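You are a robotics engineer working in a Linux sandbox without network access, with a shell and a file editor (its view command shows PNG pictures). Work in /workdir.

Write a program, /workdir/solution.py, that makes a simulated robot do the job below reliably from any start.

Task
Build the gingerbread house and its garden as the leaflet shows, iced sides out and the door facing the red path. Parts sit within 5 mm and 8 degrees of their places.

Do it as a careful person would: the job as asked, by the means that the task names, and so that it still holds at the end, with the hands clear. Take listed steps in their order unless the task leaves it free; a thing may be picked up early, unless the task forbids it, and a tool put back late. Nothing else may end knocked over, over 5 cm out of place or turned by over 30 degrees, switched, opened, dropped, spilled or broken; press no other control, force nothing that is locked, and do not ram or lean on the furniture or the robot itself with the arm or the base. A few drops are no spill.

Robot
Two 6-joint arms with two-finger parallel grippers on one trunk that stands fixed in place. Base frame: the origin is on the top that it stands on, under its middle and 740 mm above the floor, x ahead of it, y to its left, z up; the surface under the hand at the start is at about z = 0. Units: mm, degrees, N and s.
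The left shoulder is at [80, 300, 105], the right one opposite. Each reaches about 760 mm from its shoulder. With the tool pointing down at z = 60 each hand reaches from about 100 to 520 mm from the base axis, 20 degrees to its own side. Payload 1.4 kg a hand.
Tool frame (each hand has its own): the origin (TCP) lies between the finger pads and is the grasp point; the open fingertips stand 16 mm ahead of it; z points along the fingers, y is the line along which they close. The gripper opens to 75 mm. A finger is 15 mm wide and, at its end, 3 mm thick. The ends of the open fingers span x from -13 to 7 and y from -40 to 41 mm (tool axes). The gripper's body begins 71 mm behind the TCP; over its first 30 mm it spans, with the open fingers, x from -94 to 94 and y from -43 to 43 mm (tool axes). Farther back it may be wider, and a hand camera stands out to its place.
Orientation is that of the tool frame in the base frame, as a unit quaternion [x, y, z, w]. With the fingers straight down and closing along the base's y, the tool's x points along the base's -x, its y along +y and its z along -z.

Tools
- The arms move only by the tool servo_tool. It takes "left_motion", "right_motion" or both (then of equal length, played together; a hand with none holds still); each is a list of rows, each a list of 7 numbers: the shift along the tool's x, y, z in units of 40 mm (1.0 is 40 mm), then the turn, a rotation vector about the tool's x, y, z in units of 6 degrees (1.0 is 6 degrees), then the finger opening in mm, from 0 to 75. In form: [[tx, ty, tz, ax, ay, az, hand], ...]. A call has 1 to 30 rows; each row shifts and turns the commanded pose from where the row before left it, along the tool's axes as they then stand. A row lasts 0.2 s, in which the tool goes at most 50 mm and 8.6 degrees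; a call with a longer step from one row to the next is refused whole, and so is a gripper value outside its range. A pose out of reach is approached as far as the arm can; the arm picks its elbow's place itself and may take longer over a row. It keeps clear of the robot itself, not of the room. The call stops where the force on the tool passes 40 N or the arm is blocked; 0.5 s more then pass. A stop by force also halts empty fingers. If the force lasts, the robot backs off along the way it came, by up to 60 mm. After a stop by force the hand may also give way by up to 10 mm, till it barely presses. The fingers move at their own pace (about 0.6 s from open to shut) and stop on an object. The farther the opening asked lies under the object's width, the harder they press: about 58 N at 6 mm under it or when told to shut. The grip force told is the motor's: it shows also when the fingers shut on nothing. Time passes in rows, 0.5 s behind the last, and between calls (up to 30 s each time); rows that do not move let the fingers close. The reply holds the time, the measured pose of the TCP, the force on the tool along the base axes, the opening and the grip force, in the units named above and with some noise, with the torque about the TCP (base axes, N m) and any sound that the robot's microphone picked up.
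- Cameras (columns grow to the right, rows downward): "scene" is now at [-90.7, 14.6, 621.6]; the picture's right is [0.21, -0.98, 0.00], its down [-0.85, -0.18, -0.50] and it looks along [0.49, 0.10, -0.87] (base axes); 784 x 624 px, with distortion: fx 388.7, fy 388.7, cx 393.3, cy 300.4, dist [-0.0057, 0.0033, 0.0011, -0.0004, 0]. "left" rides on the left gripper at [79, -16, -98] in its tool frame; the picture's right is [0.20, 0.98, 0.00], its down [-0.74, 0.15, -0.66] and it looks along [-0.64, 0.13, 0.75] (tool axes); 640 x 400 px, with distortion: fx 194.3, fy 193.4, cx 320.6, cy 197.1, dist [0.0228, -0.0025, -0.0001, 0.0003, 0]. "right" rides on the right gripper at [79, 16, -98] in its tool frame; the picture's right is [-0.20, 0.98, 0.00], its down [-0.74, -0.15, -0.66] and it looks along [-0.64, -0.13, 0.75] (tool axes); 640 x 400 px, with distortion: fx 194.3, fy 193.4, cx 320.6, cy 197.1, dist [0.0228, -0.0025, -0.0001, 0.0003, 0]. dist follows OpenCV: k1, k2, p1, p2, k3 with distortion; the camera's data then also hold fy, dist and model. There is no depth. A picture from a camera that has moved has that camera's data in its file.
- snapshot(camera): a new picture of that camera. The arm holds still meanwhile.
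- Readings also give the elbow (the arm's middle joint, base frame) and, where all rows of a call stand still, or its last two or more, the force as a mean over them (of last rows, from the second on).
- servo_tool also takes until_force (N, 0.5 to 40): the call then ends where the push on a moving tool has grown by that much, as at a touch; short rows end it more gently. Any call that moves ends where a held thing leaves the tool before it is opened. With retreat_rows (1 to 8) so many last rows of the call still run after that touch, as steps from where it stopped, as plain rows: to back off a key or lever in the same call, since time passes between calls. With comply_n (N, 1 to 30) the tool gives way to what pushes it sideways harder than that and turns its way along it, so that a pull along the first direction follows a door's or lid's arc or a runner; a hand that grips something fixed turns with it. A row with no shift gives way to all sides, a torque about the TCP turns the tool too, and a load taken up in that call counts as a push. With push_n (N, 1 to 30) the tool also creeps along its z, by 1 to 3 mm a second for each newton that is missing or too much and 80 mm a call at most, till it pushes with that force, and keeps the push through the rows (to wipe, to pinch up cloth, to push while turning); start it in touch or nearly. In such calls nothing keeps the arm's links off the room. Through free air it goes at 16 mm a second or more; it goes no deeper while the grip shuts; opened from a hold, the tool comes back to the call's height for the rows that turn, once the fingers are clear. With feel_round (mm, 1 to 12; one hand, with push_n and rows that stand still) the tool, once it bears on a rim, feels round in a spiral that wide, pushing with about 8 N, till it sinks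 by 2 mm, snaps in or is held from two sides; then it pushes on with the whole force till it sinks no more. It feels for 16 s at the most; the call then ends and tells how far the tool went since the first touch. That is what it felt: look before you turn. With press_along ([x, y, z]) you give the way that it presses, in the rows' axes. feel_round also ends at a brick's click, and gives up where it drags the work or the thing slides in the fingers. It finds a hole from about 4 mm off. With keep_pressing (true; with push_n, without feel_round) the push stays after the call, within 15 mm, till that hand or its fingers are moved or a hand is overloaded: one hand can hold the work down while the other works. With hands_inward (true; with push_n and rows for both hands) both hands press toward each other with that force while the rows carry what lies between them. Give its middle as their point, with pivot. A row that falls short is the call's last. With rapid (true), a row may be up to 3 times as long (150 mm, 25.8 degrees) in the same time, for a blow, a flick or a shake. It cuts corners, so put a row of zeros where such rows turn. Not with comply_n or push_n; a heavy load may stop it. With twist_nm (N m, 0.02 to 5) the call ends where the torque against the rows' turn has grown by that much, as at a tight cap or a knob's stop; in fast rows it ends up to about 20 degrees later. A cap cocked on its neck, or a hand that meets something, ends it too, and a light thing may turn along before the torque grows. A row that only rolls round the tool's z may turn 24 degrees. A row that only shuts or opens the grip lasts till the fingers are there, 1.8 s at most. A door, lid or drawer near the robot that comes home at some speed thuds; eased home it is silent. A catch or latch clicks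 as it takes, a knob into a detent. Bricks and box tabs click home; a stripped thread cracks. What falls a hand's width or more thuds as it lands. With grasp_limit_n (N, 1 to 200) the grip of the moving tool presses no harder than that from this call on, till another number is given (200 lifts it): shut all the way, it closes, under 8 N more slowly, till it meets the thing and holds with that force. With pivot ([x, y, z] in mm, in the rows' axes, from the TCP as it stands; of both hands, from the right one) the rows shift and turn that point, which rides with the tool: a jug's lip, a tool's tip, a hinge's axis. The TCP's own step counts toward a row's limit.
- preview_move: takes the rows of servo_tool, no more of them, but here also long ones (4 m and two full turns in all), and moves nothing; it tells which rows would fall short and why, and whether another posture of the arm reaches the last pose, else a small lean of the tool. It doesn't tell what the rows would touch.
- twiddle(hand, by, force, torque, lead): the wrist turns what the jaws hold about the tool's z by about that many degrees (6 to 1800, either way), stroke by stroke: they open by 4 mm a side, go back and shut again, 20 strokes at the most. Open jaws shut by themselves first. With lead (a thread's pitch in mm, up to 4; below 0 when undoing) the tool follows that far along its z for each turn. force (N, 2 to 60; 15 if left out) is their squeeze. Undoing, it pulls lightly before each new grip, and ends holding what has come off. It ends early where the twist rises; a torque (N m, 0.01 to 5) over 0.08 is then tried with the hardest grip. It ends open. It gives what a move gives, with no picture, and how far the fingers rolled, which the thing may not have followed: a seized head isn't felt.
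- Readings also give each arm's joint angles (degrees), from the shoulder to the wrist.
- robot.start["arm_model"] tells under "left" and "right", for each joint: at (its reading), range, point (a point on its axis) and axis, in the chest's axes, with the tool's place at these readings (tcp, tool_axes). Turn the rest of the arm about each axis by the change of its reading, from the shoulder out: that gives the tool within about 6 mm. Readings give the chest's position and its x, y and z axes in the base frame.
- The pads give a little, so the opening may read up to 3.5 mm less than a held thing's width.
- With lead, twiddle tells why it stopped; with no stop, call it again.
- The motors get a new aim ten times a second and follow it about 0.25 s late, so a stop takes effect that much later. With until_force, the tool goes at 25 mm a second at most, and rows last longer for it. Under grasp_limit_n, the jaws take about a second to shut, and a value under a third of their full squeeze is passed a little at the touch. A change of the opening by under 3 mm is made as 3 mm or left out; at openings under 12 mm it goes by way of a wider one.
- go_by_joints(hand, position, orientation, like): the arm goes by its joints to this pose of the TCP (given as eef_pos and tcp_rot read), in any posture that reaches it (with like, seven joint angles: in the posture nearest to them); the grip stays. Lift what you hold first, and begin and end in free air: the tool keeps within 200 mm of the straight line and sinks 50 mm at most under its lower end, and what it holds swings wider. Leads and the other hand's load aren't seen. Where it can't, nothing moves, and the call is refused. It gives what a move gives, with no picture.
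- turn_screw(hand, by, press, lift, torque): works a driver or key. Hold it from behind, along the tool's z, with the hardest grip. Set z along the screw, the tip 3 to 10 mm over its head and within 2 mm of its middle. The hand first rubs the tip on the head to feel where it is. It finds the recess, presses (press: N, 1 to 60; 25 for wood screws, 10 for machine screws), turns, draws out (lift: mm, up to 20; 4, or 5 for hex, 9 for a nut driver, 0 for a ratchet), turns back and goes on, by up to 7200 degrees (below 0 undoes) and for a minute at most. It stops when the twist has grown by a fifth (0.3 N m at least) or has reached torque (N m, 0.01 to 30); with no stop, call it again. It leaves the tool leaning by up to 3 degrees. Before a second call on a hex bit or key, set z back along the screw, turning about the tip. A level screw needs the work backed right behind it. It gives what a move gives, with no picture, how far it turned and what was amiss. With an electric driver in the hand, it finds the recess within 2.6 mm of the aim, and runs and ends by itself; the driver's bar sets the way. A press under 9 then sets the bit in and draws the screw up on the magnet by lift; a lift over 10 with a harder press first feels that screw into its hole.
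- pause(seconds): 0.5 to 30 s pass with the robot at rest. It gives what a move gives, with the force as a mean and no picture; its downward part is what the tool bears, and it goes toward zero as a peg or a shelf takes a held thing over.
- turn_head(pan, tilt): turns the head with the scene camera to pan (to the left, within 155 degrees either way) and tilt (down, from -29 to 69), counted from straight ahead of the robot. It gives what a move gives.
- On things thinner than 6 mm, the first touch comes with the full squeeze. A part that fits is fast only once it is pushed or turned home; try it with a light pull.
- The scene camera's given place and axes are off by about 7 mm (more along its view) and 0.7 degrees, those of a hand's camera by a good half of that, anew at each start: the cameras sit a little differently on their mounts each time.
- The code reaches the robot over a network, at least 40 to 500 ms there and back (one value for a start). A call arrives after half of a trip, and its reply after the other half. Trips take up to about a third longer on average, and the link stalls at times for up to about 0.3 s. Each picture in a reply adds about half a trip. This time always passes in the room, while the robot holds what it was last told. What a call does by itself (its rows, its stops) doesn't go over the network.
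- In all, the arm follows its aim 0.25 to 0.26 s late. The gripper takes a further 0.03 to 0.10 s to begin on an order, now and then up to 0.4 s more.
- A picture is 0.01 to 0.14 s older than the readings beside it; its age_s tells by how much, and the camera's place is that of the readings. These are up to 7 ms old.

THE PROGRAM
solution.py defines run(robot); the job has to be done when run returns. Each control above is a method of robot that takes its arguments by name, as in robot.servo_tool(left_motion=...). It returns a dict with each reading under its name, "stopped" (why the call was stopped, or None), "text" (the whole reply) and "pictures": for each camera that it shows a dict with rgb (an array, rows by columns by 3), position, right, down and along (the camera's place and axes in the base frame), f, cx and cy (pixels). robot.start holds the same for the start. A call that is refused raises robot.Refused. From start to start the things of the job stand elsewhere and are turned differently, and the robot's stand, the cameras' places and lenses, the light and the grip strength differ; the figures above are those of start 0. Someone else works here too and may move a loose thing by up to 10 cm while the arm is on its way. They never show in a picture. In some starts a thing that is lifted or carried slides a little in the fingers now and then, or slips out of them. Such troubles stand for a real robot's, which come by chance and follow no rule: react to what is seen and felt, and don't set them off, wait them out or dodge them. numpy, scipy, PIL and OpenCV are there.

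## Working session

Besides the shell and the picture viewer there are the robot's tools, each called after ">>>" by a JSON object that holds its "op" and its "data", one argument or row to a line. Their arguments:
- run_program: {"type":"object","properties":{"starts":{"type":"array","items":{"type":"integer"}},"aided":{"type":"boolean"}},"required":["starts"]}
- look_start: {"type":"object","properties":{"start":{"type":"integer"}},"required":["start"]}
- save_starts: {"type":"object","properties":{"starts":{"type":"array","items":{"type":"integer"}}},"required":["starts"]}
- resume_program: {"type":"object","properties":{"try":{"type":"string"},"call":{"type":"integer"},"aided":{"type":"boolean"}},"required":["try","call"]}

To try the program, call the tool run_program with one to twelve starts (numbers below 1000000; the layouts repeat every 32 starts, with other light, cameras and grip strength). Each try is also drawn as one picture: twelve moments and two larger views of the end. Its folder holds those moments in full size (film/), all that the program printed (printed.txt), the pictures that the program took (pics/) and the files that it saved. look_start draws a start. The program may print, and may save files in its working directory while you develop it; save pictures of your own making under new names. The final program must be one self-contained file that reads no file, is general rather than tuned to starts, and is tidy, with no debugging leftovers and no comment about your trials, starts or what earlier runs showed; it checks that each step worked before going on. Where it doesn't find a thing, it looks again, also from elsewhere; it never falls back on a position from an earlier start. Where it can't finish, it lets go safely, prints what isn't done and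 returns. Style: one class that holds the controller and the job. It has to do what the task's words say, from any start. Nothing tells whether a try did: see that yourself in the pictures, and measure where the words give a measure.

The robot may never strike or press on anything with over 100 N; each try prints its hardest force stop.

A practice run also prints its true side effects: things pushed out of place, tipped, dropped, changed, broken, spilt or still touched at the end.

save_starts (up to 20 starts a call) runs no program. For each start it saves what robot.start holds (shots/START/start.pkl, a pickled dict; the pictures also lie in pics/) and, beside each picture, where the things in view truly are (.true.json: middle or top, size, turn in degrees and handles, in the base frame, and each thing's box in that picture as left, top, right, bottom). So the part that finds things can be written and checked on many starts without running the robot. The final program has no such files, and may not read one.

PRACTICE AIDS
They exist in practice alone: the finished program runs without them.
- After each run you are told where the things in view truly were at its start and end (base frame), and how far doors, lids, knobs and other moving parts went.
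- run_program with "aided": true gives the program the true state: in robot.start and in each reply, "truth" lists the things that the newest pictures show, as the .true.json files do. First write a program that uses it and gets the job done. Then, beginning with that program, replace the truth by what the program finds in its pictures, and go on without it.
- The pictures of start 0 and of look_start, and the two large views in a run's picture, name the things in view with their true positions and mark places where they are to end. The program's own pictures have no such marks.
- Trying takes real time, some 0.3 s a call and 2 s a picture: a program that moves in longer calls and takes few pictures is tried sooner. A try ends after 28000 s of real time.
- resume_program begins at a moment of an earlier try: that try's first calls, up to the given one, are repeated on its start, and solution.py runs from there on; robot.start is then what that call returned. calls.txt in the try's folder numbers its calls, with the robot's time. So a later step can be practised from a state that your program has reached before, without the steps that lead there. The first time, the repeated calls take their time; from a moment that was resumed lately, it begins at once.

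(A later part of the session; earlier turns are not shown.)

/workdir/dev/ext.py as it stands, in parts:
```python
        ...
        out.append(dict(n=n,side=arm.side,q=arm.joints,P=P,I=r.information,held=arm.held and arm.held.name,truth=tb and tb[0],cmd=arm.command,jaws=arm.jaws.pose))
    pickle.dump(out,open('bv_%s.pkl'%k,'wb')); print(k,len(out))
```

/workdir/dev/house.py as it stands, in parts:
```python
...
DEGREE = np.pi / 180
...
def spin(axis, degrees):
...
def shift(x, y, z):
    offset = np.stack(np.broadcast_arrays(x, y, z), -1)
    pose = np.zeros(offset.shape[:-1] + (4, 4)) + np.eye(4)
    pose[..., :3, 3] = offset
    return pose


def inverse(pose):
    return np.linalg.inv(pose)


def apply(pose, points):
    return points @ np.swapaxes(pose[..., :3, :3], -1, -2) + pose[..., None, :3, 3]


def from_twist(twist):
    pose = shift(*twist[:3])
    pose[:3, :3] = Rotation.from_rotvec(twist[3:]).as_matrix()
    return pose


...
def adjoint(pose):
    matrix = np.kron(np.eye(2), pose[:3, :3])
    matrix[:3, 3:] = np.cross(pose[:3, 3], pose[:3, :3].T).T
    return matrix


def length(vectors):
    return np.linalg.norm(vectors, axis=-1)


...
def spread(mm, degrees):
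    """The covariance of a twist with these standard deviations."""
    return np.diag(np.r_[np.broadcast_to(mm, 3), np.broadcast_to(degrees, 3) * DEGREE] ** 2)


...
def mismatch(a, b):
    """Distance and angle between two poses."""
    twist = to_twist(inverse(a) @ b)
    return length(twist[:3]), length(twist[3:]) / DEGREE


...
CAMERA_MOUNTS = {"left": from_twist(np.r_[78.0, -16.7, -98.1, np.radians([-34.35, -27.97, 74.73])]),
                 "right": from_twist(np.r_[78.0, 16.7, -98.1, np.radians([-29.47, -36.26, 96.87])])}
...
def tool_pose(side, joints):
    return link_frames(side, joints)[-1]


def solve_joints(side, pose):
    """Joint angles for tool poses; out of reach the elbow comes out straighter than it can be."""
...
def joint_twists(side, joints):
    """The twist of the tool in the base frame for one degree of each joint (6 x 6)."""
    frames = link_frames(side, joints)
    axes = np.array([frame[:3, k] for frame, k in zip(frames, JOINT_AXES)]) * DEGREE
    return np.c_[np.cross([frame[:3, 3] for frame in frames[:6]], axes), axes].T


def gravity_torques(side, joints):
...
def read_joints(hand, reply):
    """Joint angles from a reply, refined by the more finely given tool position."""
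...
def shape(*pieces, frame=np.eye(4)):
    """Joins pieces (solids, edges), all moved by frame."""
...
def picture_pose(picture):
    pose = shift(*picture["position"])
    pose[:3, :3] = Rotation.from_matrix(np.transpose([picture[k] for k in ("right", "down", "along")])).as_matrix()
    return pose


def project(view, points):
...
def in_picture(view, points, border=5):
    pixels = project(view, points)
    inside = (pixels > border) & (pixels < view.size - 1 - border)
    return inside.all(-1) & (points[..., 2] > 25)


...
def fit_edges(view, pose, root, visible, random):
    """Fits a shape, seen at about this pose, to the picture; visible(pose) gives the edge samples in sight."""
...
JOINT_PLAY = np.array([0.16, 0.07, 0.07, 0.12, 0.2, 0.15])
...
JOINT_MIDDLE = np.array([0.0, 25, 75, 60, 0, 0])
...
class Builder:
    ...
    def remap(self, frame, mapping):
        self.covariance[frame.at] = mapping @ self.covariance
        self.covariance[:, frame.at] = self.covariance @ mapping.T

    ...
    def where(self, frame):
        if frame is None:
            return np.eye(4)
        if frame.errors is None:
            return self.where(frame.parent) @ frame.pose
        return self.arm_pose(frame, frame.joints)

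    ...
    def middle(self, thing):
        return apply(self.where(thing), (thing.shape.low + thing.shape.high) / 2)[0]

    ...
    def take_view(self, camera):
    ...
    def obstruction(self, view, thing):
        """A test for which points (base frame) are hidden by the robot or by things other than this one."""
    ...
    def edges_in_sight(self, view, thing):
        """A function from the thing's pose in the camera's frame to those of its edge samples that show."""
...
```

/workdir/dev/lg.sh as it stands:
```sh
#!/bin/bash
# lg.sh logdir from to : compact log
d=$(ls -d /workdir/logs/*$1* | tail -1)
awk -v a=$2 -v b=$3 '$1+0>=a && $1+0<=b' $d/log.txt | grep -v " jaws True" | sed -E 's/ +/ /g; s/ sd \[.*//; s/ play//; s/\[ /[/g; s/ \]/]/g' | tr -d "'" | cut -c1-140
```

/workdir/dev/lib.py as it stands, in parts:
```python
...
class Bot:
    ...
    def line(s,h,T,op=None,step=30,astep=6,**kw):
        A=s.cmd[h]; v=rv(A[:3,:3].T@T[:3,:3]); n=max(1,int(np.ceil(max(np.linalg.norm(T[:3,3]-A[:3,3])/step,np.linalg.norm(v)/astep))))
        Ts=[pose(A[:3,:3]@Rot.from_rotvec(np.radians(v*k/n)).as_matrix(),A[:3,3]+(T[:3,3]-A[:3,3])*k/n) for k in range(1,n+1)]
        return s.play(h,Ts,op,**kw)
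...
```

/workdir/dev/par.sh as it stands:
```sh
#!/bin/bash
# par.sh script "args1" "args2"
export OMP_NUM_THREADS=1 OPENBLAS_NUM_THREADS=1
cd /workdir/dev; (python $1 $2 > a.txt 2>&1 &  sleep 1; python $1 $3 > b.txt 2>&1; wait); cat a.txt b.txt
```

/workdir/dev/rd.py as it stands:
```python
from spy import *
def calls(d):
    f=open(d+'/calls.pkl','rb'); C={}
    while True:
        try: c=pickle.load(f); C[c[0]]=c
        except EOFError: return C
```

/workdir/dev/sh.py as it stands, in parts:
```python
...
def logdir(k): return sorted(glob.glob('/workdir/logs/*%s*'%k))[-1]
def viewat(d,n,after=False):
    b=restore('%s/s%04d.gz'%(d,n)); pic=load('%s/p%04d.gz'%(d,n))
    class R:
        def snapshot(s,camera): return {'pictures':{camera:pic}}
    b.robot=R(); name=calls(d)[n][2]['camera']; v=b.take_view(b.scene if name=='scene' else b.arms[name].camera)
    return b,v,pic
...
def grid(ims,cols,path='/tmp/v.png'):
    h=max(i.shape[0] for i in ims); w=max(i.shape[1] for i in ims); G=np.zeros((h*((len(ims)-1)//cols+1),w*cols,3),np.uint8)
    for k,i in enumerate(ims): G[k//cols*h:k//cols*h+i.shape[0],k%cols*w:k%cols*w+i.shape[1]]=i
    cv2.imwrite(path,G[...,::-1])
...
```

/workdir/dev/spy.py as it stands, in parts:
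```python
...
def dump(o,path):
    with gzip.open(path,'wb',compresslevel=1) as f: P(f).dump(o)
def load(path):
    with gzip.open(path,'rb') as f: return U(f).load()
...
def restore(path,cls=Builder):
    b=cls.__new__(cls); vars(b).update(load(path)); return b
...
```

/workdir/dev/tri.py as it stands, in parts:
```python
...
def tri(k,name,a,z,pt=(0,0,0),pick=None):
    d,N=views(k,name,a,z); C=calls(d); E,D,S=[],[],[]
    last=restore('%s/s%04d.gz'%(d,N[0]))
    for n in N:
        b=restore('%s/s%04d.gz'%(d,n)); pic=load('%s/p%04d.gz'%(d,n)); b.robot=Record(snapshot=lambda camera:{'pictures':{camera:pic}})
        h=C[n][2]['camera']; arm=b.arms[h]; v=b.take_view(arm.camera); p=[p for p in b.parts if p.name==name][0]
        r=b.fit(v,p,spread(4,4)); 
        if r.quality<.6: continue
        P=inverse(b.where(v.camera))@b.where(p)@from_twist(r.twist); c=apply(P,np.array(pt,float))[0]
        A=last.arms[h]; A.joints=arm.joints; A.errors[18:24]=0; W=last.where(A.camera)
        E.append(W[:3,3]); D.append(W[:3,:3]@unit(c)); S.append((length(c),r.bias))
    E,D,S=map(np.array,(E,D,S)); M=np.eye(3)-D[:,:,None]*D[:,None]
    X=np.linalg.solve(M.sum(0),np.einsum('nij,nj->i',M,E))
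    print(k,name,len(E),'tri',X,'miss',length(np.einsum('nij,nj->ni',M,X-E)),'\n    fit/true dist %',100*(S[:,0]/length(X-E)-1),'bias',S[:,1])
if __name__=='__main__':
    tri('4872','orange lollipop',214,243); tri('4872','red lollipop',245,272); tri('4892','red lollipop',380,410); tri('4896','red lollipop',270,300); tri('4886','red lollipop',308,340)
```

```bash
cd /workdir/dev; cat > armba.py <<'E'
from spy import *
from scipy.optimize import least_squares
np.set_printoptions(precision=2)
D={k:pickle.load(open('bv_%s.pkl'%k,'rb')) for k in ('4872','4892','4896','4886')}
for k in D:
    t0=[v['truth'] for v in D[k] if v['truth']][0]
    D[k]=[v for v in D[k] if not v['held'] and (not v['truth'] or length(np.subtract(v['truth']['centre'],t0['centre']))<1.5)]
    for v in D[k]:
        v['t0']=t0; v['tau']=gravity_torques(v['side'],v['q'])
        C=np.linalg.inv(v['I']+1e-6*np.eye(6))+spread(.15,.08); v['W']=np.linalg.cholesky(np.linalg.inv(C)).T
        J=adjoint(inverse(shift(*t0['centre'][:2],18)@spin('z',t0['yaw']+90)))@joint_twists(v['side'],v['q'])
        v['W']=np.linalg.cholesky(np.linalg.inv(C+J@np.diag(JOINT_PLAY**2*.5)@J.T)).T
def fit(k,terms,show=True):
    V=D[k]; t0=V[0]['t0']
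    names=dict(off=[3]*6,mount=[5]*3+[.7*DEGREE]*3,**terms); sd=np.concatenate(list(names.values())); n=len(sd)
    def un(x):
        o={};i=0
        for a,s in names.items(): o[a]=x[i:i+len(s)]; i+=len(s)
        return o
    def res(x):
        B=shift(t0['centre'][0]+x[-3]*.4,t0['centre'][1]+x[-2]*.4,18)@spin('z',t0['yaw']+90+x[-1]*.35); R=[]
        for s,h,y in ((1,'left',x[:n]),(-1,'right',x[n:2*n])):
            p=un(y*sd); U=[v for v in V if v['side']==s]; q=np.array([v['q'] for v in U]); tau=np.array([v['tau'] for v in U])
            dq=p['off']+p.get('sag',0)*tau+p.get('rng',0)*(q-JOINT_MIDDLE)/50+p.get('lash',0)*np.tanh(tau/.03)
            C=from_twist(p.get('foot',np.zeros(6)))@tool_pose(s,q+dq)@CAMERA_MOUNTS[h]@from_twist(p['mount'])
            E=inverse(np.array([v['P'] for v in U]))@inverse(C)@B
            e=np.c_[E[:,:3,3],Rotation.from_matrix(E[:,:3,:3]).as_rotvec()]; R.append(np.einsum('nij,nj->ni',np.array([v['W'] for v in U]),e).ravel())
        return np.r_[np.concatenate(R),x]
    r=least_squares(res,np.zeros(2*n+3),loss='soft_l1',f_scale=2.5); m=len(r.fun)-len(r.x)
    print(k,len(V),'rms %.2f'%np.sqrt(np.mean(r.fun[:m]**2)),'cost %.0f'%r.cost)
    if show:
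        for y in (r.x[:n],r.x[n:2*n]):
            p=un(y*sd)
            for a in ('mount','foot'):
                if a in p: p[a]=np.r_[p[a][:3],p[a][3:]/DEGREE]
            print('   ',' '.join('%s %s'%(a,' '.join('%.2f'%u if a=='sag' else '%.1f'%u for u in v)) for a,v in p.items()))
SAG=[.01,.2,.3,1,3,3]; FOOT=[2]*3+[.4*DEGREE]*3
if __name__=='__main__':
  for terms,show in (({},0),(dict(sag=SAG),1),(dict(sag=SAG,lash=[.01,.01,.01,.3,.3,.3]),0),(dict(sag=SAG,foot=FOOT),0),(dict(sag=SAG,rng=[.5]*6),0),(dict(sag=SAG,foot=FOOT,rng=[.5]*6,lash=[.01,.01,.01,.3,.3,.3]),1)):
    print(list(terms))
    for k in D: fit(k,terms,show)
E
time python armba.py
```

```text
[]
4872 32 rms 3.83 cost 584
4892 20 rms 1.45 cost 133
4896 19 rms 1.40 cost 99
4886 19 rms 1.40 cost 85
['sag']
4872 32 rms 3.83 cost 560
    off -0.5 -0.2 -2.0 -2.7 -1.9 1.0 mount -0.7 1.8 -4.7 -0.0 -0.1 0.0 sag -0.00 0.06 0.32 0.09 -0.01 -2.00
    off 1.9 -0.8 1.3 -6.3 1.2 -1.5 mount 3.2 -2.0 -1.5 -0.8 0.0 -0.2 sag -0.00 0.07 -0.06 -0.33 1.71 -1.51
4892 20 rms 1.41 cost 115
    off 0.9 0.4 -0.0 2.0 0.1 -1.4 mount -0.9 -4.5 4.2 0.4 -0.1 -0.1 sag -0.00 -0.01 -0.06 0.17 0.54 -0.51
    off 0.3 -0.7 0.6 -1.6 -0.0 -3.0 mount 3.8 0.4 -11.5 -0.3 0.8 0.2 sag 0.00 0.09 -0.06 0.39 0.75 0.29
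4896 19 rms 1.37 cost 94
    off -0.2 0.1 1.5 -0.2 -1.3 -2.8 mount -1.0 -2.6 -1.5 0.0 0.3 0.1 sag 0.00 0.01 -0.16 0.28 0.41 0.48
    off -0.5 0.8 -1.5 0.5 -0.6 -3.8 mount 3.0 1.0 -3.0 0.4 -0.2 -0.7 sag -0.00 -0.01 0.24 -0.19 -0.23 -1.27
4886 19 rms 1.20 cost 69
    off 0.9 -0.9 0.5 -1.1 0.7 -4.8 mount -0.7 1.1 3.4 -0.4 -0.2 -0.4 sag -0.00 0.08 0.06 0.37 0.80 0.54
    off 0.4 -0.8 0.2 -1.6 0.9 -1.2 mount 0.3 5.6 2.0 0.2 0.3 0.1 sag -0.00 0.06 0.13 0.32 0.39 -1.21
['sag', 'lash']
4872 32 rms 3.83 cost 559
4892 20 rms 1.40 cost 114
4896 19 rms 1.31 cost 88
4886 19 rms 1.19 cost 68
['sag', 'foot']
4872 32 rms 3.47 cost 410
4892 20 rms 1.28 cost 91
4896 19 rms 1.27 cost 85
4886 19 rms 0.92 cost 50
['sag', 'rng']
4872 32 rms 3.78 cost 547
4892 20 rms 1.36 cost 107
4896 19 rms 1.27 cost 82
4886 19 rms 1.17 cost 66
['sag', 'foot', 'rng', 'lash']
4872 32 rms 3.41 cost 403
    off -1.0 1.0 -0.8 -3.1 -1.5 1.2 mount -0.4 1.8 -4.2 -0.1 -0.2 -0.0 sag 0.00 0.03 0.18 0.20 0.63 0.21 foot -4.8 -3.3 0.1 0.1 -1.1 0.7 rng -0.2 0.3 0.1 0.1 0.0 0.1 lash 0.0 0.0 -0.0 0.0 0.2 0.1
    off 2.1 -0.7 -0.3 -7.0 0.2 -1.7 mount 2.5 -2.5 0.0 -0.4 0.3 -0.0 sag 0.00 0.12 0.30 -0.77 0.41 0.21 foot -7.8 0.3 0.9 -0.6 -1.2 -1.5 rng 0.3 -0.7 -0.1 -0.3 -0.3 -0.0 lash -0.0 -0.0 -0.0 -0.0 -0.1 0.1
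4892 20 rms 1.23 cost 86
    off 0.8 -0.0 0.6 1.7 0.3 -1.2 mount -1.1 -3.6 3.6 0.4 -0.1 -0.1 sag -0.00 -0.00 -0.05 0.29 0.40 -0.14 foot -0.4 -1.2 -0.1 0.0 -0.0 0.0 rng 0.0 0.1 0.0 0.3 0.0 0.0 lash -0.0 -0.0 0.0 0.0 0.0 -0.0
    off 0.4 0.6 -0.2 -1.2 -0.1 -2.9 mount 4.1 -0.4 -10.4 -0.4 0.8 0.2 sag -0.00 0.05 -0.05 0.43 0.17 0.07 foot -1.9 1.2 -0.8 0.3 -0.7 -0.3 rng 0.1 0.1 0.1 0.0 -0.6 0.1 lash 0.0 0.0 -0.0 -0.0 -0.1 0.0
4896 19 rms 1.13 cost 71
    off 0.0 0.1 1.4 -0.2 -1.2 -2.8 mount -1.0 -3.0 -1.2 0.0 0.3 0.1 sag 0.00 0.01 -0.13 0.28 0.26 0.45 foot -0.7 -0.9 0.3 0.0 -0.1 0.1 rng 0.0 0.1 0.1 0.1 -0.0 0.1 lash -0.0 0.0 0.0 -0.0 0.0 0.2
    off -0.8 0.6 -2.6 1.7 -0.3 -4.1 mount 3.5 0.1 -1.9 0.3 -0.1 -0.5 sag 0.00 0.07 0.32 -0.65 0.94 1.00 foot 1.2 1.2 -1.0 0.5 -0.5 0.3 rng 0.2 0.1 0.3 -0.3 -0.4 0.3 lash 0.0 0.0 -0.0 0.1 -0.3 0.3
4886 19 rms 0.86 cost 46
    off 0.9 0.2 2.1 -1.6 1.1 -4.9 mount -0.4 0.8 4.1 -0.3 -0.2 -0.4 sag 0.00 0.03 -0.22 0.43 0.26 0.63 foot 0.4 2.5 -0.2 0.4 -0.6 0.0 rng -0.1 0.3 0.2 0.2 0.1 0.0 lash -0.0 0.0 0.0 0.1 0.3 0.2
    off 0.5 -0.8 0.5 -1.6 0.7 -1.0 mount 0.1 5.3 2.0 0.1 0.2 0.1 sag 0.00 0.07 0.13 -0.17 0.11 -0.48 foot 0.9 -0.4 0.8 -0.1 -0.2 0.2 rng -0.1 -0.1 -0.0 -0.2 0.1 0.0 lash 0.0 -0.0 0.0 -0.0 0.1 0.0
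real	0m10.631s
user	0m18.261s
sys	0m0.048s
```

```bash
cd /workdir/dev; cat > a_.py <<'E'
from armba import *
import armba
np.set_printoptions(precision=1)
k='4872'; V=D[k]; t0=V[0]['t0']
for s,h in ((1,'left'),(-1,'right')):
    U=[v for v in V if v['side']==s]; q=np.array([v['q'] for v in U]); tau=np.array([v['tau'] for v in U])
    def err(x):
        C=tool_pose(s,q+x[:6]+tau*[0,.05,.08,.3,.6,0])@CAMERA_MOUNTS[h]@from_twist(x[6:12]*np.r_[1,1,1,[DEGREE]*3]); B=shift(360+x[12],160+x[13],18)@spin('z',2+x[14])
        E=inverse(np.array([v['P'] for v in U]))@inverse(C)@B
        return np.c_[E[:,:3,3],Rotation.from_matrix(E[:,:3,:3]).as_rotvec()]
    r=least_squares(lambda x:np.r_[np.einsum('nij,nj->ni',np.array([v['W'] for v in U]),err(x)).ravel(),x/np.r_[[3]*6,5,5,5,.7,.7,.7,2,2,.5]],np.zeros(15),loss='soft_l1',f_scale=2)
    print(h,r.x)
    for v,e in zip(U,err(r.x)): print('  ',v['n'],v['q'].round().astype(int),e*np.r_[1,1,1,[1/DEGREE]*3],'%.0f'%length(v['W']@e),v['truth'] and (v['truth']['centre'][:2],v['truth']['yaw']))
E
python a_.py
```

```text
left [-1.  -0.4 -0.6 -2.7 -1.9  1.4 -0.7  1.8 -4.8 -0.1 -0.2 -0.   9.  -0.5 -0.4]
   13 [-35  -6 119  57 -33 -55] [-0.5  0.8 -0.2  0.2  0.1  0.2] 2 ([360.0, 160.0], -88.0)
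   15 [ -5  12 101  61  33  62] [-0.6 -0.8  0.8 -0.1 -0.3 -0.1] 3 ([360.0, 160.0], -88.0)
   17 [-37 -22 141  26 -30  22] [ 0.7  1.1 -0.1  0.2 -0.4  0. ] 3 ([360.0, 160.0], -88.0)
   19 [  4  28  89  73  28 -52] [ 0.2 -1.3  0.9 -0.4 -0.2 -0.2] 3 ([360.0, 160.0], -88.0)
   99 [-12  29  74  72  30  72] [ 1.2  1.1  1.6  0.2 -0.4 -0.1] 4 ([360.0, 160.0], -88.0)
   125 [-12  26  78  80   2 -16] [ 0.3 -0.3 -0.2 -0.  -0.3  0.1] 2 ([360.0, 160.0], -88.0)
   144 [-31  14  94  53 -11 -32] [ 0.4  0.3 -0.6  0.2 -0.2  0.1] 2 ([360.0, 160.0], -88.0)
   165 [-15   1  98  72  35  68] [ 0.8  0.7  0.8  0.5  0.7 -0. ] 3 ([360.0, 160.0], -88.0)
   186 [ -1  26  76  78  35 -97] [-0.7 -1.5 -0.7  0.3  0.7 -0.4] 3 ([360.0, 160.0], -88.0)
   211 [-15   1  98  72  35  68] [1.  1.  1.1 0.5 0.3 0.1] 3 ([360.0, 160.0], -88.0)
   394 [-41  32  79  70  -3 106] [-1.  -0.1 -2.2  0.6  0.2 -0.3] 7 ([360.0, 160.0], -88.0)
   423 [-43  31  80  72   3  87] [-0.5  0.1 -1.5  0.6  0.1  0.1] 6 ([360.0, 160.0], -88.0)
   478 [-12   5  97  68  16  84] [ 0.1  0.2 -0.3  0.6  0.1 -0.1] 2 ([360.0, 160.0], -88.0)
   514 [  4   2  98  58  33 -64] [ 0.4  0.3  0.  -0.3  0.5  0.2] 1 ([360.0, 160.0], -88.0)
   817 [  3  -3 114  73  32  89] [ 0.2  0.6  1.  -0.1  0.2 -0.2] 3 ([360.0, 160.0], -88.0)
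   902 [ -8 -13 117  58  -2 -11] [ 0.4 -0.  -0.1 -0.2 -0.5  0.2] 3 ([360.0, 160.0], -88.0)
   973 [-14 -11 126  61  26  71] [-0.1 -0.4 -0.1  0.4  0.2 -0. ] 2 ([360.0, 160.0], -88.0)
   975 [-26 -22 129  58  23  47] [ 0.5 -0.5 -0.2 -0.3 -0.3  0. ] 2 ([360.0, 160.0], -88.0)
   1016 [-35  -2 118  51  22  48] [-0.2  1.8  1.8  0.8 -0.1  0.3] 5 ([360.0, 160.0], -88.0)
right [ 2.  -0.5  0.1 -6.4  1.  -2.3  3.1 -2.6 -0.2 -0.6  0.2 -0.1 10.3  4.4  1.5]
   28 [ 67  23  96  14  17 -13] [ 0.9 -1.  -0.5 -0.5 -0.1  0.1] 3 ([360.0, 160.0], -88.0)
   30 [ 42  52  38  66 -16  -4] [10.5  7.1 18.5  2.9 -1.   0.6] 32 ([360.0, 160.0], -88.0)
   32 [55 35 72 44 -2  4] [ -8.4 -14.6 -19.7  -2.8   1.4  -0. ] 36 ([360.0, 160.0], -88.0)
   34 [ 46  48  43  67 -24  -8] [ 0.   0.4  1.2  0.  -0.3 -0.1] 3 ([360.0, 160.0], -88.0)
   317 [ 18  -5 116  32 -29 -36] [ 3.4 -2.4  4.7 -0.1 -0.5 -0.1] 6 ([360.0, 160.0], -88.0)
   382 [ 72  11 105  63  48  95] [-1.  -1.6 -0.8 -0.1 -0.5  0.3] 6 ([360.0, 160.0], -88.0)
   451 [ 35  16  91  45 -28  83] [ 2.4 -1.3  3.6  0.1 -0.2 -0.2] 5 ([360.0, 160.0], -88.0)
   529 [ 43  32  65  56 -27 -68] [-0.6  0.7 -1.6 -1.2 -0.   0.4] 4 ([360.0, 160.0], -88.0)
   533 [ 52  27  68  70  24 106] [-1.2  3.2  4.2  0.7 -0.1 -0.1] 5 ([360.0, 160.0], -88.0)
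   852 [ 47  24  81  58 -21 -39] [-0.6 -0.3  0.1 -0.2  0.  -0. ] 1 ([360.0, 160.0], -88.0)
   880 [58 24 77 64 27 53] [-0.2  0.9 -1.7  0.   0.1 -0.1] 4 ([360.0, 160.0], -88.0)
   1041 [ 55  24  91  27 -29 -23] [ 0.8  1.1 -0.2 -0.4 -0.6 -0.1] 4 ([360.0, 160.0], -88.0)
   1043 [ 77  53  39  73  15 -51] [-1.5 -3.5 -3.1 -1.2  0.7 -1. ] 8 ([360.0, 160.0], -88.0)
```

```bash
cd /workdir/dev; ./lg.sh 4872 26 35 | grep -v see; cat > a_.py <<'E'
from sh import *
np.set_printoptions(precision=2)
d=logdir('4872'); C=calls(d)
for n in range(27,36):
    r=C[n][3]
    if C[n][1]=='snapshot':
        p=load('%s/p%04d.gz'%(d,n)); print(n,'pic',r.get('t'),p.get('age_s'),solve_joints(-1,picture_pose(p)@inverse(CAMERA_MOUNTS['right'])),list(r.keys())[:6])
    else: print(n,r['t'],read_joints('right',r),r['right_force'])
print(C[30][3]['text'][:600])
E
python a_.py
```

```text
 26 travel park left 5 at [210.5 497.6 233.] lag [0.8 0.9 1.8] F [2.4 0.9 4.] w 75.0 
 27 travel face right 20 at [312.7 138.4 86.9] lag [-2.6 -4. -1.1] F [-2.6 -6.1 -1.] w 75.0 
 29 travel face right 6 at [422.1 107.4 94.6] lag [-0.3 -0.7 1.] F [-4.4 -3.1 -2.4] w 75.0 
 31 travel face right 3 at [339.5 145.7 94.4] lag [2.5 1.2 1.3] F [3.4 3.8 0.9] w 75.0 
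 33 travel face right 3 at [359.5 132.2 103.5] lag [-2.4 -2.8 5.7] F [-5.2 -4.5 -2.7] w 75.0 
 35 travel face right 9 at [420.5 -12.1 125.6] lag [-0.5 4.5 -1.9] F [4.3 5.2 1.8] w 75.0 
27 67.5 [ 66.59  23.39  96.32  14.42  17.01 -12.5 ] [-2.6, -6.1, -1.0]
28 pic None 0.04 [ 66.66  23.38  96.32  14.32  16.84 -12.59] ['stopped', 'text', 'taken', 'truth']
29 70.8 [ 41.96  51.74  39.35  65.73 -15.48  -4.1 ] [-4.4, -3.1, -2.4]
30 pic None 0.022 [ 41.71  52.35  37.72  66.39 -15.62  -4.14] ['stopped', 'text', 'taken', 'truth']
31 73.4 [54.73 34.85 70.49 43.81 -2.41  3.8 ] [3.4, 3.8, 0.9]
32 pic None 0.046 [54.9  34.75 72.01 43.7  -2.47  3.85] ['stopped', 'text', 'taken', 'truth']
33 76.1 [ 46.41  48.09  44.49  66.5  -23.81  -7.7 ] [-5.2, -4.5, -2.7]
34 pic None 0.02 [ 46.26  48.18  42.89  66.55 -23.93  -7.75] ['stopped', 'text', 'taken', 'truth']
35 79.9 [ 41.59  22.22  81.84  56.93  -1.2  -71.8 ] [4.3, 5.2, 1.8]
taken
```

```bash
cd /workdir/dev; cat > a_.py <<'E'
from sh import *
np.set_printoptions(precision=2)
R=[]
for k in ('4872','4892','4886'):
    d=logdir(k); C=calls(d)
    for n in C:
        if C[n][1]=='snapshot' and n>1 and C[n-1][1]=='servo_tool' and C[n][2]['camera']+'_motion' in C[n-1][2]:
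            h=C[n][2]['camera']; s=SIDES[h]; p=load('%s/p%04d.gz'%(d,n)); q1=solve_joints(s,picture_pose(p)@inverse(CAMERA_MOUNTS[h])); q0=read_joints(h,C[n-1][3])
            rows=np.array(C[n-1][2][h+'_motion']); T=tool_pose(s,q1); Q=[q1]
            for r in rows[::-1][:3]: T=T@inverse(from_twist(r[:6]*ROW_UNITS)); Q.append(solve_joints(s,T))
            sp=np.abs(np.diff(Q,axis=0))[:,:3].max(1)
            R.append((sp[0],np.abs(q1-q0)[:3].max(),length(tool_pose(s,q1)[:3,3]-tool_pose(s,q0)[:3,3]),length(rows[-1,:3])*40))
R=np.array(R)
for a,b in ((0,.5),(.5,2),(2,3),(3,4),(4,5),(5,6),(6,8),(8,20)):
    m=(R[:,0]>=a)&(R[:,0]<b)
    if m.any(): print('last step',a,b,m.sum(),'dq pct',np.percentile(R[m,1],[50,90,100]),'dmm',np.percentile(R[m,2],[50,90,100]))
E
python a_.py
```

```text
last step 0 0.5 611 dq pct [0.21 0.49 1.66] dmm [0.88 1.58 3.06]
last step 0.5 2 27 dq pct [0.2  0.38 1.56] dmm [0.93 1.69 2.52]
last step 2 3 35 dq pct [0.24 0.47 0.77] dmm [1.03 1.57 2.26]
last step 3 4 47 dq pct [0.23 0.5  0.73] dmm [0.98 1.75 2.34]
last step 4 5 78 dq pct [0.24 0.47 1.01] dmm [1.17 2.06 4.01]
last step 5 6 52 dq pct [0.25 0.45 1.06] dmm [1.41 2.23 2.78]
last step 6 8 44 dq pct [0.25 0.56 1.14] dmm [1.32 2.19 4.22]
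last step 8 20 30 dq pct [0.55 1.64 2.27] dmm [ 1.73  9.13 12.05]
```

```bash
cd /workdir/dev; cat > a_.py <<'E'
from sh import *
np.set_printoptions(precision=2)
for k in ('4872','4892','4886'):
    d=logdir(k); C=calls(d); R={'left':[],'right':[]}
    for n in C:
        if C[n][1]=='snapshot' and n>1 and C[n-1][1]=='servo_tool' and C[n][2]['camera']+'_motion' in C[n-1][2]:
            h=C[n][2]['camera']; s=SIDES[h]; p=load('%s/p%04d.gz'%(d,n)); r=C[n-1][3]
            if length(C[n-1][2][h+'_motion'][-1][:3])*40>2: continue
            T=picture_pose(p)@inverse(CAMERA_MOUNTS[h]); E=shift(*r[h+'_eef_pos']); E[:3,:3]=Rotation.from_quat(r[h+'_tcp_rot']).as_matrix()
            R[h].append(np.r_[tw(inverse(tool_pose(s,read_joints(h,r)))@T),tw(inverse(E)@T)])
    for h in R: print(k,h,len(R[h]),'mean',np.mean(R[h],0),'\n      sd',np.std(R[h],0))
E
python a_.py
```

```text
4872 left 167 mean [ 0.26  0.35  0.17  0.01  0.04 -0.02  0.27  0.35  0.17  0.01  0.04 -0.02] 
      sd [0.5  0.73 0.34 0.07 0.06 0.04 0.5  0.73 0.34 0.08 0.06 0.06]
4872 right 53 mean [-0.12 -0.29  0.04 -0.05 -0.04 -0.02 -0.12 -0.29  0.04 -0.06 -0.03 -0.02] 
      sd [0.31 0.74 0.26 0.05 0.08 0.04 0.31 0.75 0.27 0.08 0.08 0.06]
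4892 left 65 mean [ 0.28  1.03  0.23  0.02  0.01 -0.1   0.28  1.02  0.24  0.03  0.   -0.08] 
      sd [0.38 0.59 0.32 0.04 0.05 0.04 0.38 0.6  0.33 0.05 0.06 0.05]
4892 right 150 mean [ 0.36 -0.15  0.21 -0.01  0.01 -0.1   0.36 -0.15  0.23 -0.01  0.   -0.09] 
      sd [0.48 0.63 0.29 0.05 0.05 0.04 0.48 0.63 0.3  0.07 0.06 0.05]
4886 left 140 mean [ 0.64  0.34  0.22  0.    0.   -0.1   0.64  0.34  0.23 -0.    0.   -0.1 ] 
      sd [0.71 0.45 0.33 0.06 0.03 0.04 0.71 0.45 0.33 0.07 0.05 0.05]
4886 right 35 mean [-0.17 -0.43 -0.09 -0.02 -0.01 -0.13 -0.17 -0.43 -0.08 -0.02 -0.01 -0.13] 
      sd [0.15 0.27 0.22 0.03 0.03 0.04 0.15 0.28 0.23 0.05 0.05 0.05]
```

```bash
cd /workdir/dev
./lg.sh 4872 455 533 | grep -vE "see (left|right) (board|.* gable) True" | cut -c1-125
```

```text
 455 see left roof False [n332 q0.30 e-35 b0.1, n339 q0.39 e-4 b-0.1] d [-0. -0. 0. 0. -0. 0.]
 456 settle glide left 16 at [393. 224.5 127.4] lag [0.3 5.8 4.1] F [1.8 0.4 2.1] w 19.8 
 456 height 10.2 of 11.0 [1.4 -0.7 10.2 -0.6 -1.1 -0.1]
 457 settle glide left 12 at [392.8 227.6 131.8] lag [0.4 -0.3 -0.4] F [-1.5 -0.4 -1.4] w 19.8 
 458 see left back gable None [] d [-0. -0. 0. -0. 0. -0.]
 458 see left front gable False [n23 q0.44 e1 b0.2, n17 q0.68 e4 b0.1] d [0. 0. 0. 0. -0. 0.]
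 458 see left roof False [n330 q0.27 e-44 b0.1, n337 q0.36 e-14 b0.0] d [-0. -0. 0. -0. -0. -0.]
 459 settle glide left 9 at [391.9 227.9 132.5] lag [-0.3 0.2 0.3] F [-1.2 -0.7 -1.3] w 19.8 
 460 see left front gable False [n22 q0.45 e1 b0.0] d [0. 0. 0. -0. -0. 0.]
 460 see left roof False [n330 q0.26 e-48 b0.1, n335 q0.38 e-7 b-0.1] d [0. 0. 0. -0. -0. 0.]
 461 settle glide left 9 at [392.2 227.9 132.2] lag [0.1 0.2 -0.] F [-0.3 -0.1 -1.6] w 19.8 
 462 see left front gable False [n22 q0.39 e-0 b0.1] d [0. 0. -0. -0. -0. -0.]
 462 see left roof False [n333 q0.27 e-43 b0.1, n336 q0.38 e-7 b-0.1] d [-0. 0. 0. 0. 0. -0.]
 463 settle glide left 16 at [392.7 223.2 127.6] lag [0.1 4.7 4.3] F [-1.7 0.7 0.1] w 20.1 
 463 height 9.6 of 11.0 [0.4 -0.5 9.6 -0.5 -0.8 -0.5]
 464 settle glide left 12 at [392. 227.9 132.] lag [-0.2 0.2 -0.2] F [-2.1 0.3 -2.4] w 19.8 
 465 see left front gable False [n23 q0.43 e1 b0.2] d [0. 0. 0. -0. -0. 0.]
 465 see left roof False [n334 q0.24 e-53 b0.0, n334 q0.37 e-11 b-0.1] d [0. 0. -0. 0. -0. 0.]
 466 settle glide left 9 at [391.4 228.6 132.1] lag [-0.7 0.8 -0.2] F [-2.4 0.3 -1.1] w 19.8 
 467 see left roof False [n329 q0.25 e-48 b-0.1, n333 q0.36 e-16 b-0.1] d [0. 0. -0. 0. -0. 0.]
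 468 settle glide left 9 at [393.4 227.6 132.6] lag [1. -0.2 0.4] F [0.3 -0.2 -0.5] w 19.8 
 469 see left back gable None [] d [0. 0. -0. -0. -0. -0.]
 469 see left front gable False [n23 q0.48 e1 b0.2, n20 q0.67 e5 b0.2] d [-0. 0. -0. 0. -0. -0.]
 469 see left roof False [n330 q0.25 e-51 b0.0, n335 q0.36 e-15 b-0.0] d [0. 0. 0. 0. 0. -0.]
 470 settle glide left 9 at [392.3 227.7 132.5] lag [-0. -0. 0.3] F [-0.7 -0.2 -1.8] w 19.8 
 471 see left front gable False [n24 q0.44 e1 b0.0] d [0. 0. 0. 0. 0. 0.]
 471 see left roof False [n329 q0.25 e-50 b0.1, n336 q0.42 e3 b-0.1] d [0. -0. -0. -0. 0. -0.]
 472 settle glide left 10 at [392.2 227.4 128.6] lag [-0.1 0.3 0.] F [-1. -0.8 -2.7] w 19.8 
 472 height 13.2 of 11.0 [2.2 0.1 13.2 0.1 0.1 0.1]
 473 settle glide left 14 at [393.7 220.5 122.6] lag [1. 0.6 0.9] F [-0.3 -0.5 -2.1] w 19.8 
 473 height 4.1 of 11.0 [1.7 -1.2 4.1 -0.2 -0.1 -0.2]
 474 settle glide left 10 at [392.8 219. 122.5] lag [-0.1 3. 1.8] F [-0.4 2.1 -1.1] w 19.8 
 474 height 3.0 of 11.0 [1. -0.1 3. -0.2 -0.8 -0.2]
 474 release roof left roof panel err [1. -0.1 3. -0.2 -0.8 -0.2]
 475 see left roof False [n324 q0.26 e-45 b0.1, n320 q0.40 e-2 b-0.2] d [0. 0. 0. 0. 0. 0.]
 476 grip release left 1 at [392.9 219.3 122.1] lag [-0.2 2.4 1.6] F [-1.2 0.7 -0.1] w 33.9 
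 477 settle glide left 12 at [392.9 234.7 141.7] lag [1.2 -0.9 1.3] F [-1.6 0.3 -1.7] w 33.9 
 478 see left roof True [n336 q0.68 e90 b-0.3, n336 q0.79 e128 b-0.1] d [-0.7 0.1 -3.2 0.6 1.1 0.3]
478 t1164 PUT roof > left roof panel [1.1 -1. 0.1 0.3 0. 0.3]
479 t1164 MOVE roof [112.8 -68.1 9.1]
 480 travel park left 21 at [212. 500.5 235.1] lag [2.8 0.2 2.4] F [2. 1.1 3.] w 33.9 
 481 travel face right 14 at [129.4 -30.8 94.1] lag [-0.2 -1. 10.5] F [1.6 1.3 2.2] w 75.0 
 482 found roof right [116.5 -69.7 11.7]
 483 travel face right 19 at [110.9 -95.5 120.5] lag [0. 0. 0.] F [1.2 1.7 2.7] w 75.0 
483 t1180 TROUBLE the right arm stopped: a pose was out of reach
484 t1180 MOVE roof [116.5 -69.7 11.7]
 485 travel face right 5 at [116. -90.8 82.] lag [0.2 -1.4 -2.2] F [-3.4 -0.7 -1.8] w 75.0 
 486 see right roof True [n330 q0.73 e101 b-0.3, n338 q0.74 e109 b-0.1] d [3. -1.3 -2.3 -0.6 -0.6 0.]
 487 travel face right 19 at [98.9 -93.7 75.7] lag [0.3 -2.5 -5.] F [4.4 -2.4 -2.8] w 75.0 
 488 see right roof True [n374 q0.47 e25 b0.0, n371 q0.63 e82 b0.0] d [-3.4 -0.5 3.5 -0.6 2.2 -0.3]
488 t1189 plan roof right cost 9.2 0.1s
 489 settle travel right 25 at [97.2 -144.8 79.] lag [0. 0. 0.] F [2.4 0. 1.2] w 39.9 stopped in row 10 (right hand): the arm
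489 t1192 TROUBLE the right arm stopped: stopped in row 10 (right hand): the arm was blocked; the commanded pose is now the m
490 t1192 MOVE roof [114.5 -69.3 14.1]
 491 travel face right 12 at [131.7 -99.1 89.3] lag [-4.8 5.2 -1.] F [-1. 1.8 0.8] w 39.9 
 492 see right roof True [n392 q0.43 e8 b-0.3, n368 q0.74 e120 b-0.1] d [-3.8 -0.9 -6.9 0.5 2.7 0.1]
492 t1197 plan roof right cost 9.1 0.1s
 493 settle travel right 16 at [112.4 -65.3 45.4] lag [-4. 4.6 -2.7] F [-1.3 0.8 0.4] w 39.9 
 494 see right roof True [n358 q0.59 e64 b0.3, n357 q0.74 e117 b-0.0] d [-1.6 -0.1 5.3 1.4 0.9 -0.3]
 495 settle glide right 11 at [114.4 -69.7 25.9] lag [-0.7 -0.4 -0.5] F [-1.1 -2.4 -0.6] w 39.9 
 496 see right roof True [n346 q0.71 e103 b-0.1, n346 q0.71 e105 b-0.1] d [-0.9 -0.6 0.1 -0.1 0. 0.2]
 497 grip pick right 1 at [114.8 -69.3 26.] lag [-0.8 -0.1 -0.4] F [-0.2 0.2 -0.1] w 20.4 
 498 settle glide right 13 at [114.1 -70.7 45.2] lag [-1.3 -1. -1.2] F [0. 0.2 -1.] w 20.1 
 499 see right roof True [n327 q0.32 e-27 b-0.3, n326 q0.52 e38 b-0.2] d [2.9 0.8 -5. 0.4 -2.1 -0.7]
 501 settle travel right 35 at [400.8 88. 140.6] lag [-1.5 -2.9 -1.] F [1.4 1.5 0.] w 20.1 
 502 see right roof True [n325 q0.54 e43 b-0.3, n327 q0.59 e61 b-0.2] d [0.8 -0.2 -0.6 0.3 -0.8 -0.1]
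 503 settle glide right 10 at [402.7 98.3 130.6] lag [-0.3 -2.2 -0.7] F [-3.6 -1.9 -2.3] w 20.1 
 504 see right roof True [n326 q0.59 e61 b-0.2, n325 q0.59 e60 b-0.2] d [0. -0. 0. 0. -0.1 0.]
 505 settle glide right 9 at [401.7 100. 128.6] lag [-1.4 -0.4 -2.5] F [2.9 0.9 0.1] w 20.1 
 506 see right roof True [n327 q0.58 e58 b-0.1, n324 q0.59 e60 b-0.1] d [0. -0. 0. 0. -0.1 0.]
 507 settle glide right 9 at [400.5 101.1 128.5] lag [-1.4 -0.3 -2.6] F [-1.4 -1.6 -0.9] w 20.1 
 508 see right roof True [n327 q0.59 e59 b-0.1, n325 q0.58 e58 b-0.1] d [0. -0. 0. 0. -0. -0.]
 509 settle glide right 9 at [401.4 101.3 129.4] lag [-0.1 -0.4 -1.9] F [-1.5 -1.1 -1.1] w 20.1 
 510 settle glide right 16 at [401.7 109.7 126.4] lag [0.7 -1.1 4.] F [-2. -1.2 -0.4] w 20.1 
 510 height 6.9 of 11.0 [2.3 -0.8 6.9 -0.1 -0.3 0.1]
 511 settle glide right 10 at [401.9 112.2 125.5] lag [1.1 -1. 5.6] F [-2.3 -2.4 -0.7] w 20.1 
 511 height 4.5 of 11.0 [3.5 -1.1 4.5 -0.3 -0.5 0.3]
 512 settle glide right 13 at [401.2 101.1 128.3] lag [-0.4 -0.5 -3.] F [4.5 3.8 1.3] w 20.1 
 513 travel face left 9 at [405.9 208. 204.7] lag [-5.6 2. 0.3] F [-4.6 -0.8 -3.3] w 33.9 
 514 see left roof True [n344 q0.38 e-11 b0.3, n335 q0.57 e50 b-0.1] d [-6.9 -2.6 5. 1.5 0.6 0.4]
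 515 travel park left 9 at [213.7 500.5 232.3] lag [4.5 -0.1 -0.2] F [1.3 -0.4 -2.7] w 33.9 
 516 see right roof True [n333 q0.32 e-29 b-0.3, n328 q0.61 e64 b-0.2] d [6.5 3. -4.9 0.9 -3.1 0.2]
 517 settle glide right 11 at [400.1 101.7 131.4] lag [0.4 -0.6 -0.6] F [1.6 2.7 -1.2] w 20.1 
 518 see right roof True [n327 q0.58 e56 b-0.2, n327 q0.59 e60 b-0.2] d [0. -0. -0.1 0. -0. 0.]
 519 settle glide right 9 at [401.6 100.2 133.7] lag [0.7 -0.1 1.9] F [-1.4 -1.3 -1.4] w 20.1 
 520 see right roof True [n327 q0.58 e58 b-0.2, n327 q0.59 e62 b-0.2] d [0. -0. -0.1 0. -0. 0.]
 521 settle glide right 9 at [401.1 100.1 132.9] lag [-0.1 0.2 1.] F [-4.2 -3.1 -2.2] w 20.1 
 522 see right roof True [n327 q0.58 e58 b-0.2, n326 q0.59 e60 b-0.2] d [0. -0. -0. 0. -0. 0.]
 523 settle glide right 9 at [400.4 100. 132.4] lag [-0.8 0.3 0.5] F [-2.6 -1.9 -2.4] w 20.1 
 524 settle glide right 16 at [401.1 109.1 126.7] lag [0.4 0.3 3.8] F [1.5 2.3 0.7] w 20.1 
 524 height 5.8 of 11.0 [3.1 -0.6 5.8 -0.4 -0.2 0.3]
 525 settle glide right 10 at [400.2 111.6 124.4] lag [-0.2 0.3 4.1] F [-1.1 -1.7 -1.5] w 20.1 
 525 height 2.3 of 11.0 [3.3 0.2 2.3 -0.2 -0.3 0.3]
 525 release roof right roof panel err [3.3 0.2 2.3 -0.2 -0.3 0.3]
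 526 see right roof False [n314 q0.40 e1 b0.0, n317 q0.52 e35 b0.0] d [0. -0. 0. -0. -0. 0.]
 527 grip release right 1 at [401.7 111.3 124.5] lag [1. 0.4 4.2] F [1.1 1.2 0.6] w 34.2 
 528 settle glide right 12 at [403.2 98.6 141.9] lag [2. 2.8 5.4] F [0.8 0.2 0.8] w 34.2 
 529 see right roof False [n353 q0.12 e-97 b0.0, n365 q0.38 e-10 b-0.0] d [-0. 0. 0. 0. 0. -0.]
 530 travel face right 19 at [381.9 114.7 187.8] lag [1. -0.8 3.] F [-3.2 -7.5 -4.6] w 34.2 
 531 see right roof False [n294 q0.21 e-58 b0.2, n94 q0.34 e-11 b0.2] d [0. 0. 0. 0. 0. -0.]
 532 travel face right 8 at [366.7 71.2 153.] lag [3.1 4.2 -2.6] F [3.1 7.3 3.] w 34.2 
 533 see right roof False [n352 q0.17 e-80 b-0.1, n346 q0.32 e-32 b0.1] d [0. 0. 0. 0. -0. -0.]
533 t1293 TROUBLE the roof does not sit in its place
```

```bash
cd /workdir/dev; python sh.py 4872 455 504 s=1.5 "crop=(40,0,600,330)" cols=2
```

```text
(no output)
```

View /tmp/v.png

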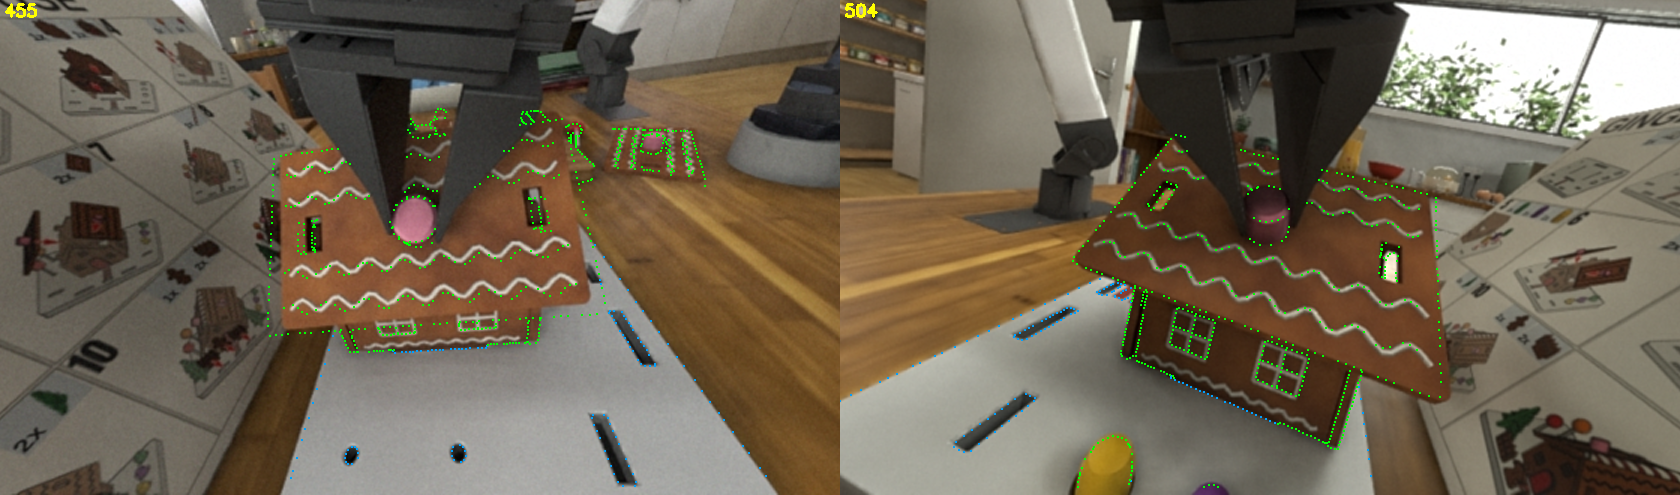

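```bash
cd /workdir/dev; cat > coll.py <<'E'
# collect (log, call, part index, camera<-part pose) for close views of all parts
from sh import *
import re
for k in sys.argv[1:]:
    k,_,lim=k.partition(':'); d=logdir(k); seen={}; out=[]
    for l in open(d+'/log.txt'):
        m=re.match(r'\s+(\d+) see (left|right) (.*?) (True|False)',l)
        if m and m[3] not in('jaws','board','tray') and int(m[1])<int(lim or 9999): seen.setdefault(int(m[1]),set()).add(m[3])
    C=calls(d); prev={}
    for n,names in seen.items():
        b=restore('%s/s%04d.gz'%(d,n)); pic=load('%s/p%04d.gz'%(d,n)); b.robot=Record(snapshot=lambda camera:{'pictures':{camera:pic}})
        v=b.take_view(b.arms[C[n][2]['camera']].camera)
        for i,t in enumerate(b.parts):
            if t.found and t.name in names and length(b.middle(t)-b.where(v.camera)[:3,3])<230:
                P0=inverse(b.where(v.camera))@b.where(t)
                if i in prev and mismatch(prev[i],P0)[0]<4: continue
                prev[i]=P0
                r=b.fit(v,t,t.slack)
                if r and len(r.edges)>40: out.append(dict(k=k,n=n,i=i,name=t.name,P0=P0,P=P0@from_twist(r.twist),q=r.quality,ne=len(r.edges),held=t.parent is not None and t.parent.name=='jaws'))
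    pickle.dump(out,open('pv_%s.pkl'%k,'wb')); print(k,len(out))
E
time ./par.sh coll.py "4872 4896:420" "4892 4886"
cat > mos.py <<'E'
from sh import *
PV=[v for k in ('4872','4892','4896','4886') for v in pickle.load(open('pv_%s.pkl'%k,'rb'))]
_C={}
def getview(o):
    d=logdir(o['k']); b=restore('%s/s%04d.gz'%(d,o['n'])); pic=load('%s/p%04d.gz'%(d,o['n']))
    if d not in _C: _C[d]={n:c[2] for n,c in calls(d).items()}
    b.robot=Record(snapshot=lambda camera:{'pictures':{camera:pic}}); v=b.take_view(b.arms[_C[d][o['n']]['camera']].camera); p=b.parts[o['i']]; p.shape=SHAPES[p.name]
    return b,v,p,pic
def mosaic(name,res=4,most=14,side=None,minq=.55):
    S=SHAPES[name]; roof=name=='roof'; ax=[1,0] if roof else [0,2]; nx=2 if roof else 1
    u,w=np.meshgrid(np.arange(S.low[ax[0]]-4,S.high[ax[0]]+4,1/res),np.arange(S.high[ax[1]]+4,S.low[ax[1]]-4,-1/res)); acc=0; ws=1e-9
    L=[o for o in PV if o['name']==name and o['q']>minq]
    def merit(o): e=inverse(o['P'])[:3,3]-(S.low+S.high)/2; return abs(e[nx])/length(e)**2*(side is None or e[nx]*side>0)
    L=sorted(L,key=lambda o:-merit(o))[:most]
    for o in L:
        b,v,p,pic=getview(o); P=o['P']
        for _ in range(1):
            r=fit_edges(v,P,np.linalg.cholesky(spread(1.5,1.5)),b.edges_in_sight(v,p),b.random); P=P@from_twist(np.linalg.cholesky(spread(1.5,1.5))@r.state)
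        e=inverse(P)[:3,3]; X=np.zeros(u.shape+(3,)); X[...,ax[0]]=u; X[...,ax[1]]=w; X[...,nx]=0 if roof else 3*np.sign(e[1])
        Y=apply(P,X.reshape(-1,3)); px=project(v,Y); hid=b.obstruction(v,p)(apply(b.where(v.camera),Y[:]).reshape(u.shape+(3,))[::4,::4].reshape(-1,3)).reshape(u[::4,::4].shape)
        hid=cv2.resize(cv2.dilate(hid.astype(np.uint8),np.ones((3,3))),u.shape[::-1],interpolation=0)>0
        wt=(in_picture(v,Y)*(np.abs(e[nx])/length(X.reshape(-1,3)-e)**2*100)**4).reshape(u.shape)*~hid
        im=cv2.remap(np.asarray(pic['rgb'],np.float32),px.reshape(u.shape+(2,)).astype(np.float32),None,cv2.INTER_CUBIC)
        acc=acc+im*wt[...,None]; ws=ws+wt[...,None]
    im=np.clip((np.clip(acc/ws,0,255)/255)**.7*290,0,255).astype(np.uint8)
    E=S.edges; E=E[np.abs(E['point'][:,nx]-(0 if roof else -3))<.5]
    for p in E['point']: cv2.circle(im,(int(round((p[ax[0]]-u[0,0])*res)),int(round((w[0,0]-p[ax[1]])*res))),1,(0,255,255),-1)
    for t in range(-200,200,10):
        x=int(round((t-u[0,0])*res)); y=int(round((w[0,0]-t)*res)); cv2.line(im,(x,0),(x,10 if t else 20),(255,255,0)); cv2.line(im,(0,y),(10 if t else 20,y),(255,255,0))
    print(name,len(L),np.round([o['q'] for o in L],2).tolist()); return im
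if __name__=='__main__': grid([mosaic('roof',7,16)],1)
E
time python mos.py
```

```text
4872 163
4896 77
4892 161
4886 102
roof 16 [0.72, 0.74, 0.67, 0.75, 0.61, 0.59, 0.62, 0.76, 0.7, 0.75, 0.68, 0.77, 0.71, 0.79, 0.71, 0.59]
real	0m58.182s
user	1m42.441s
sys	0m1.398s

real	0m11.862s
user	0m15.875s
sys	0m2.655s
```

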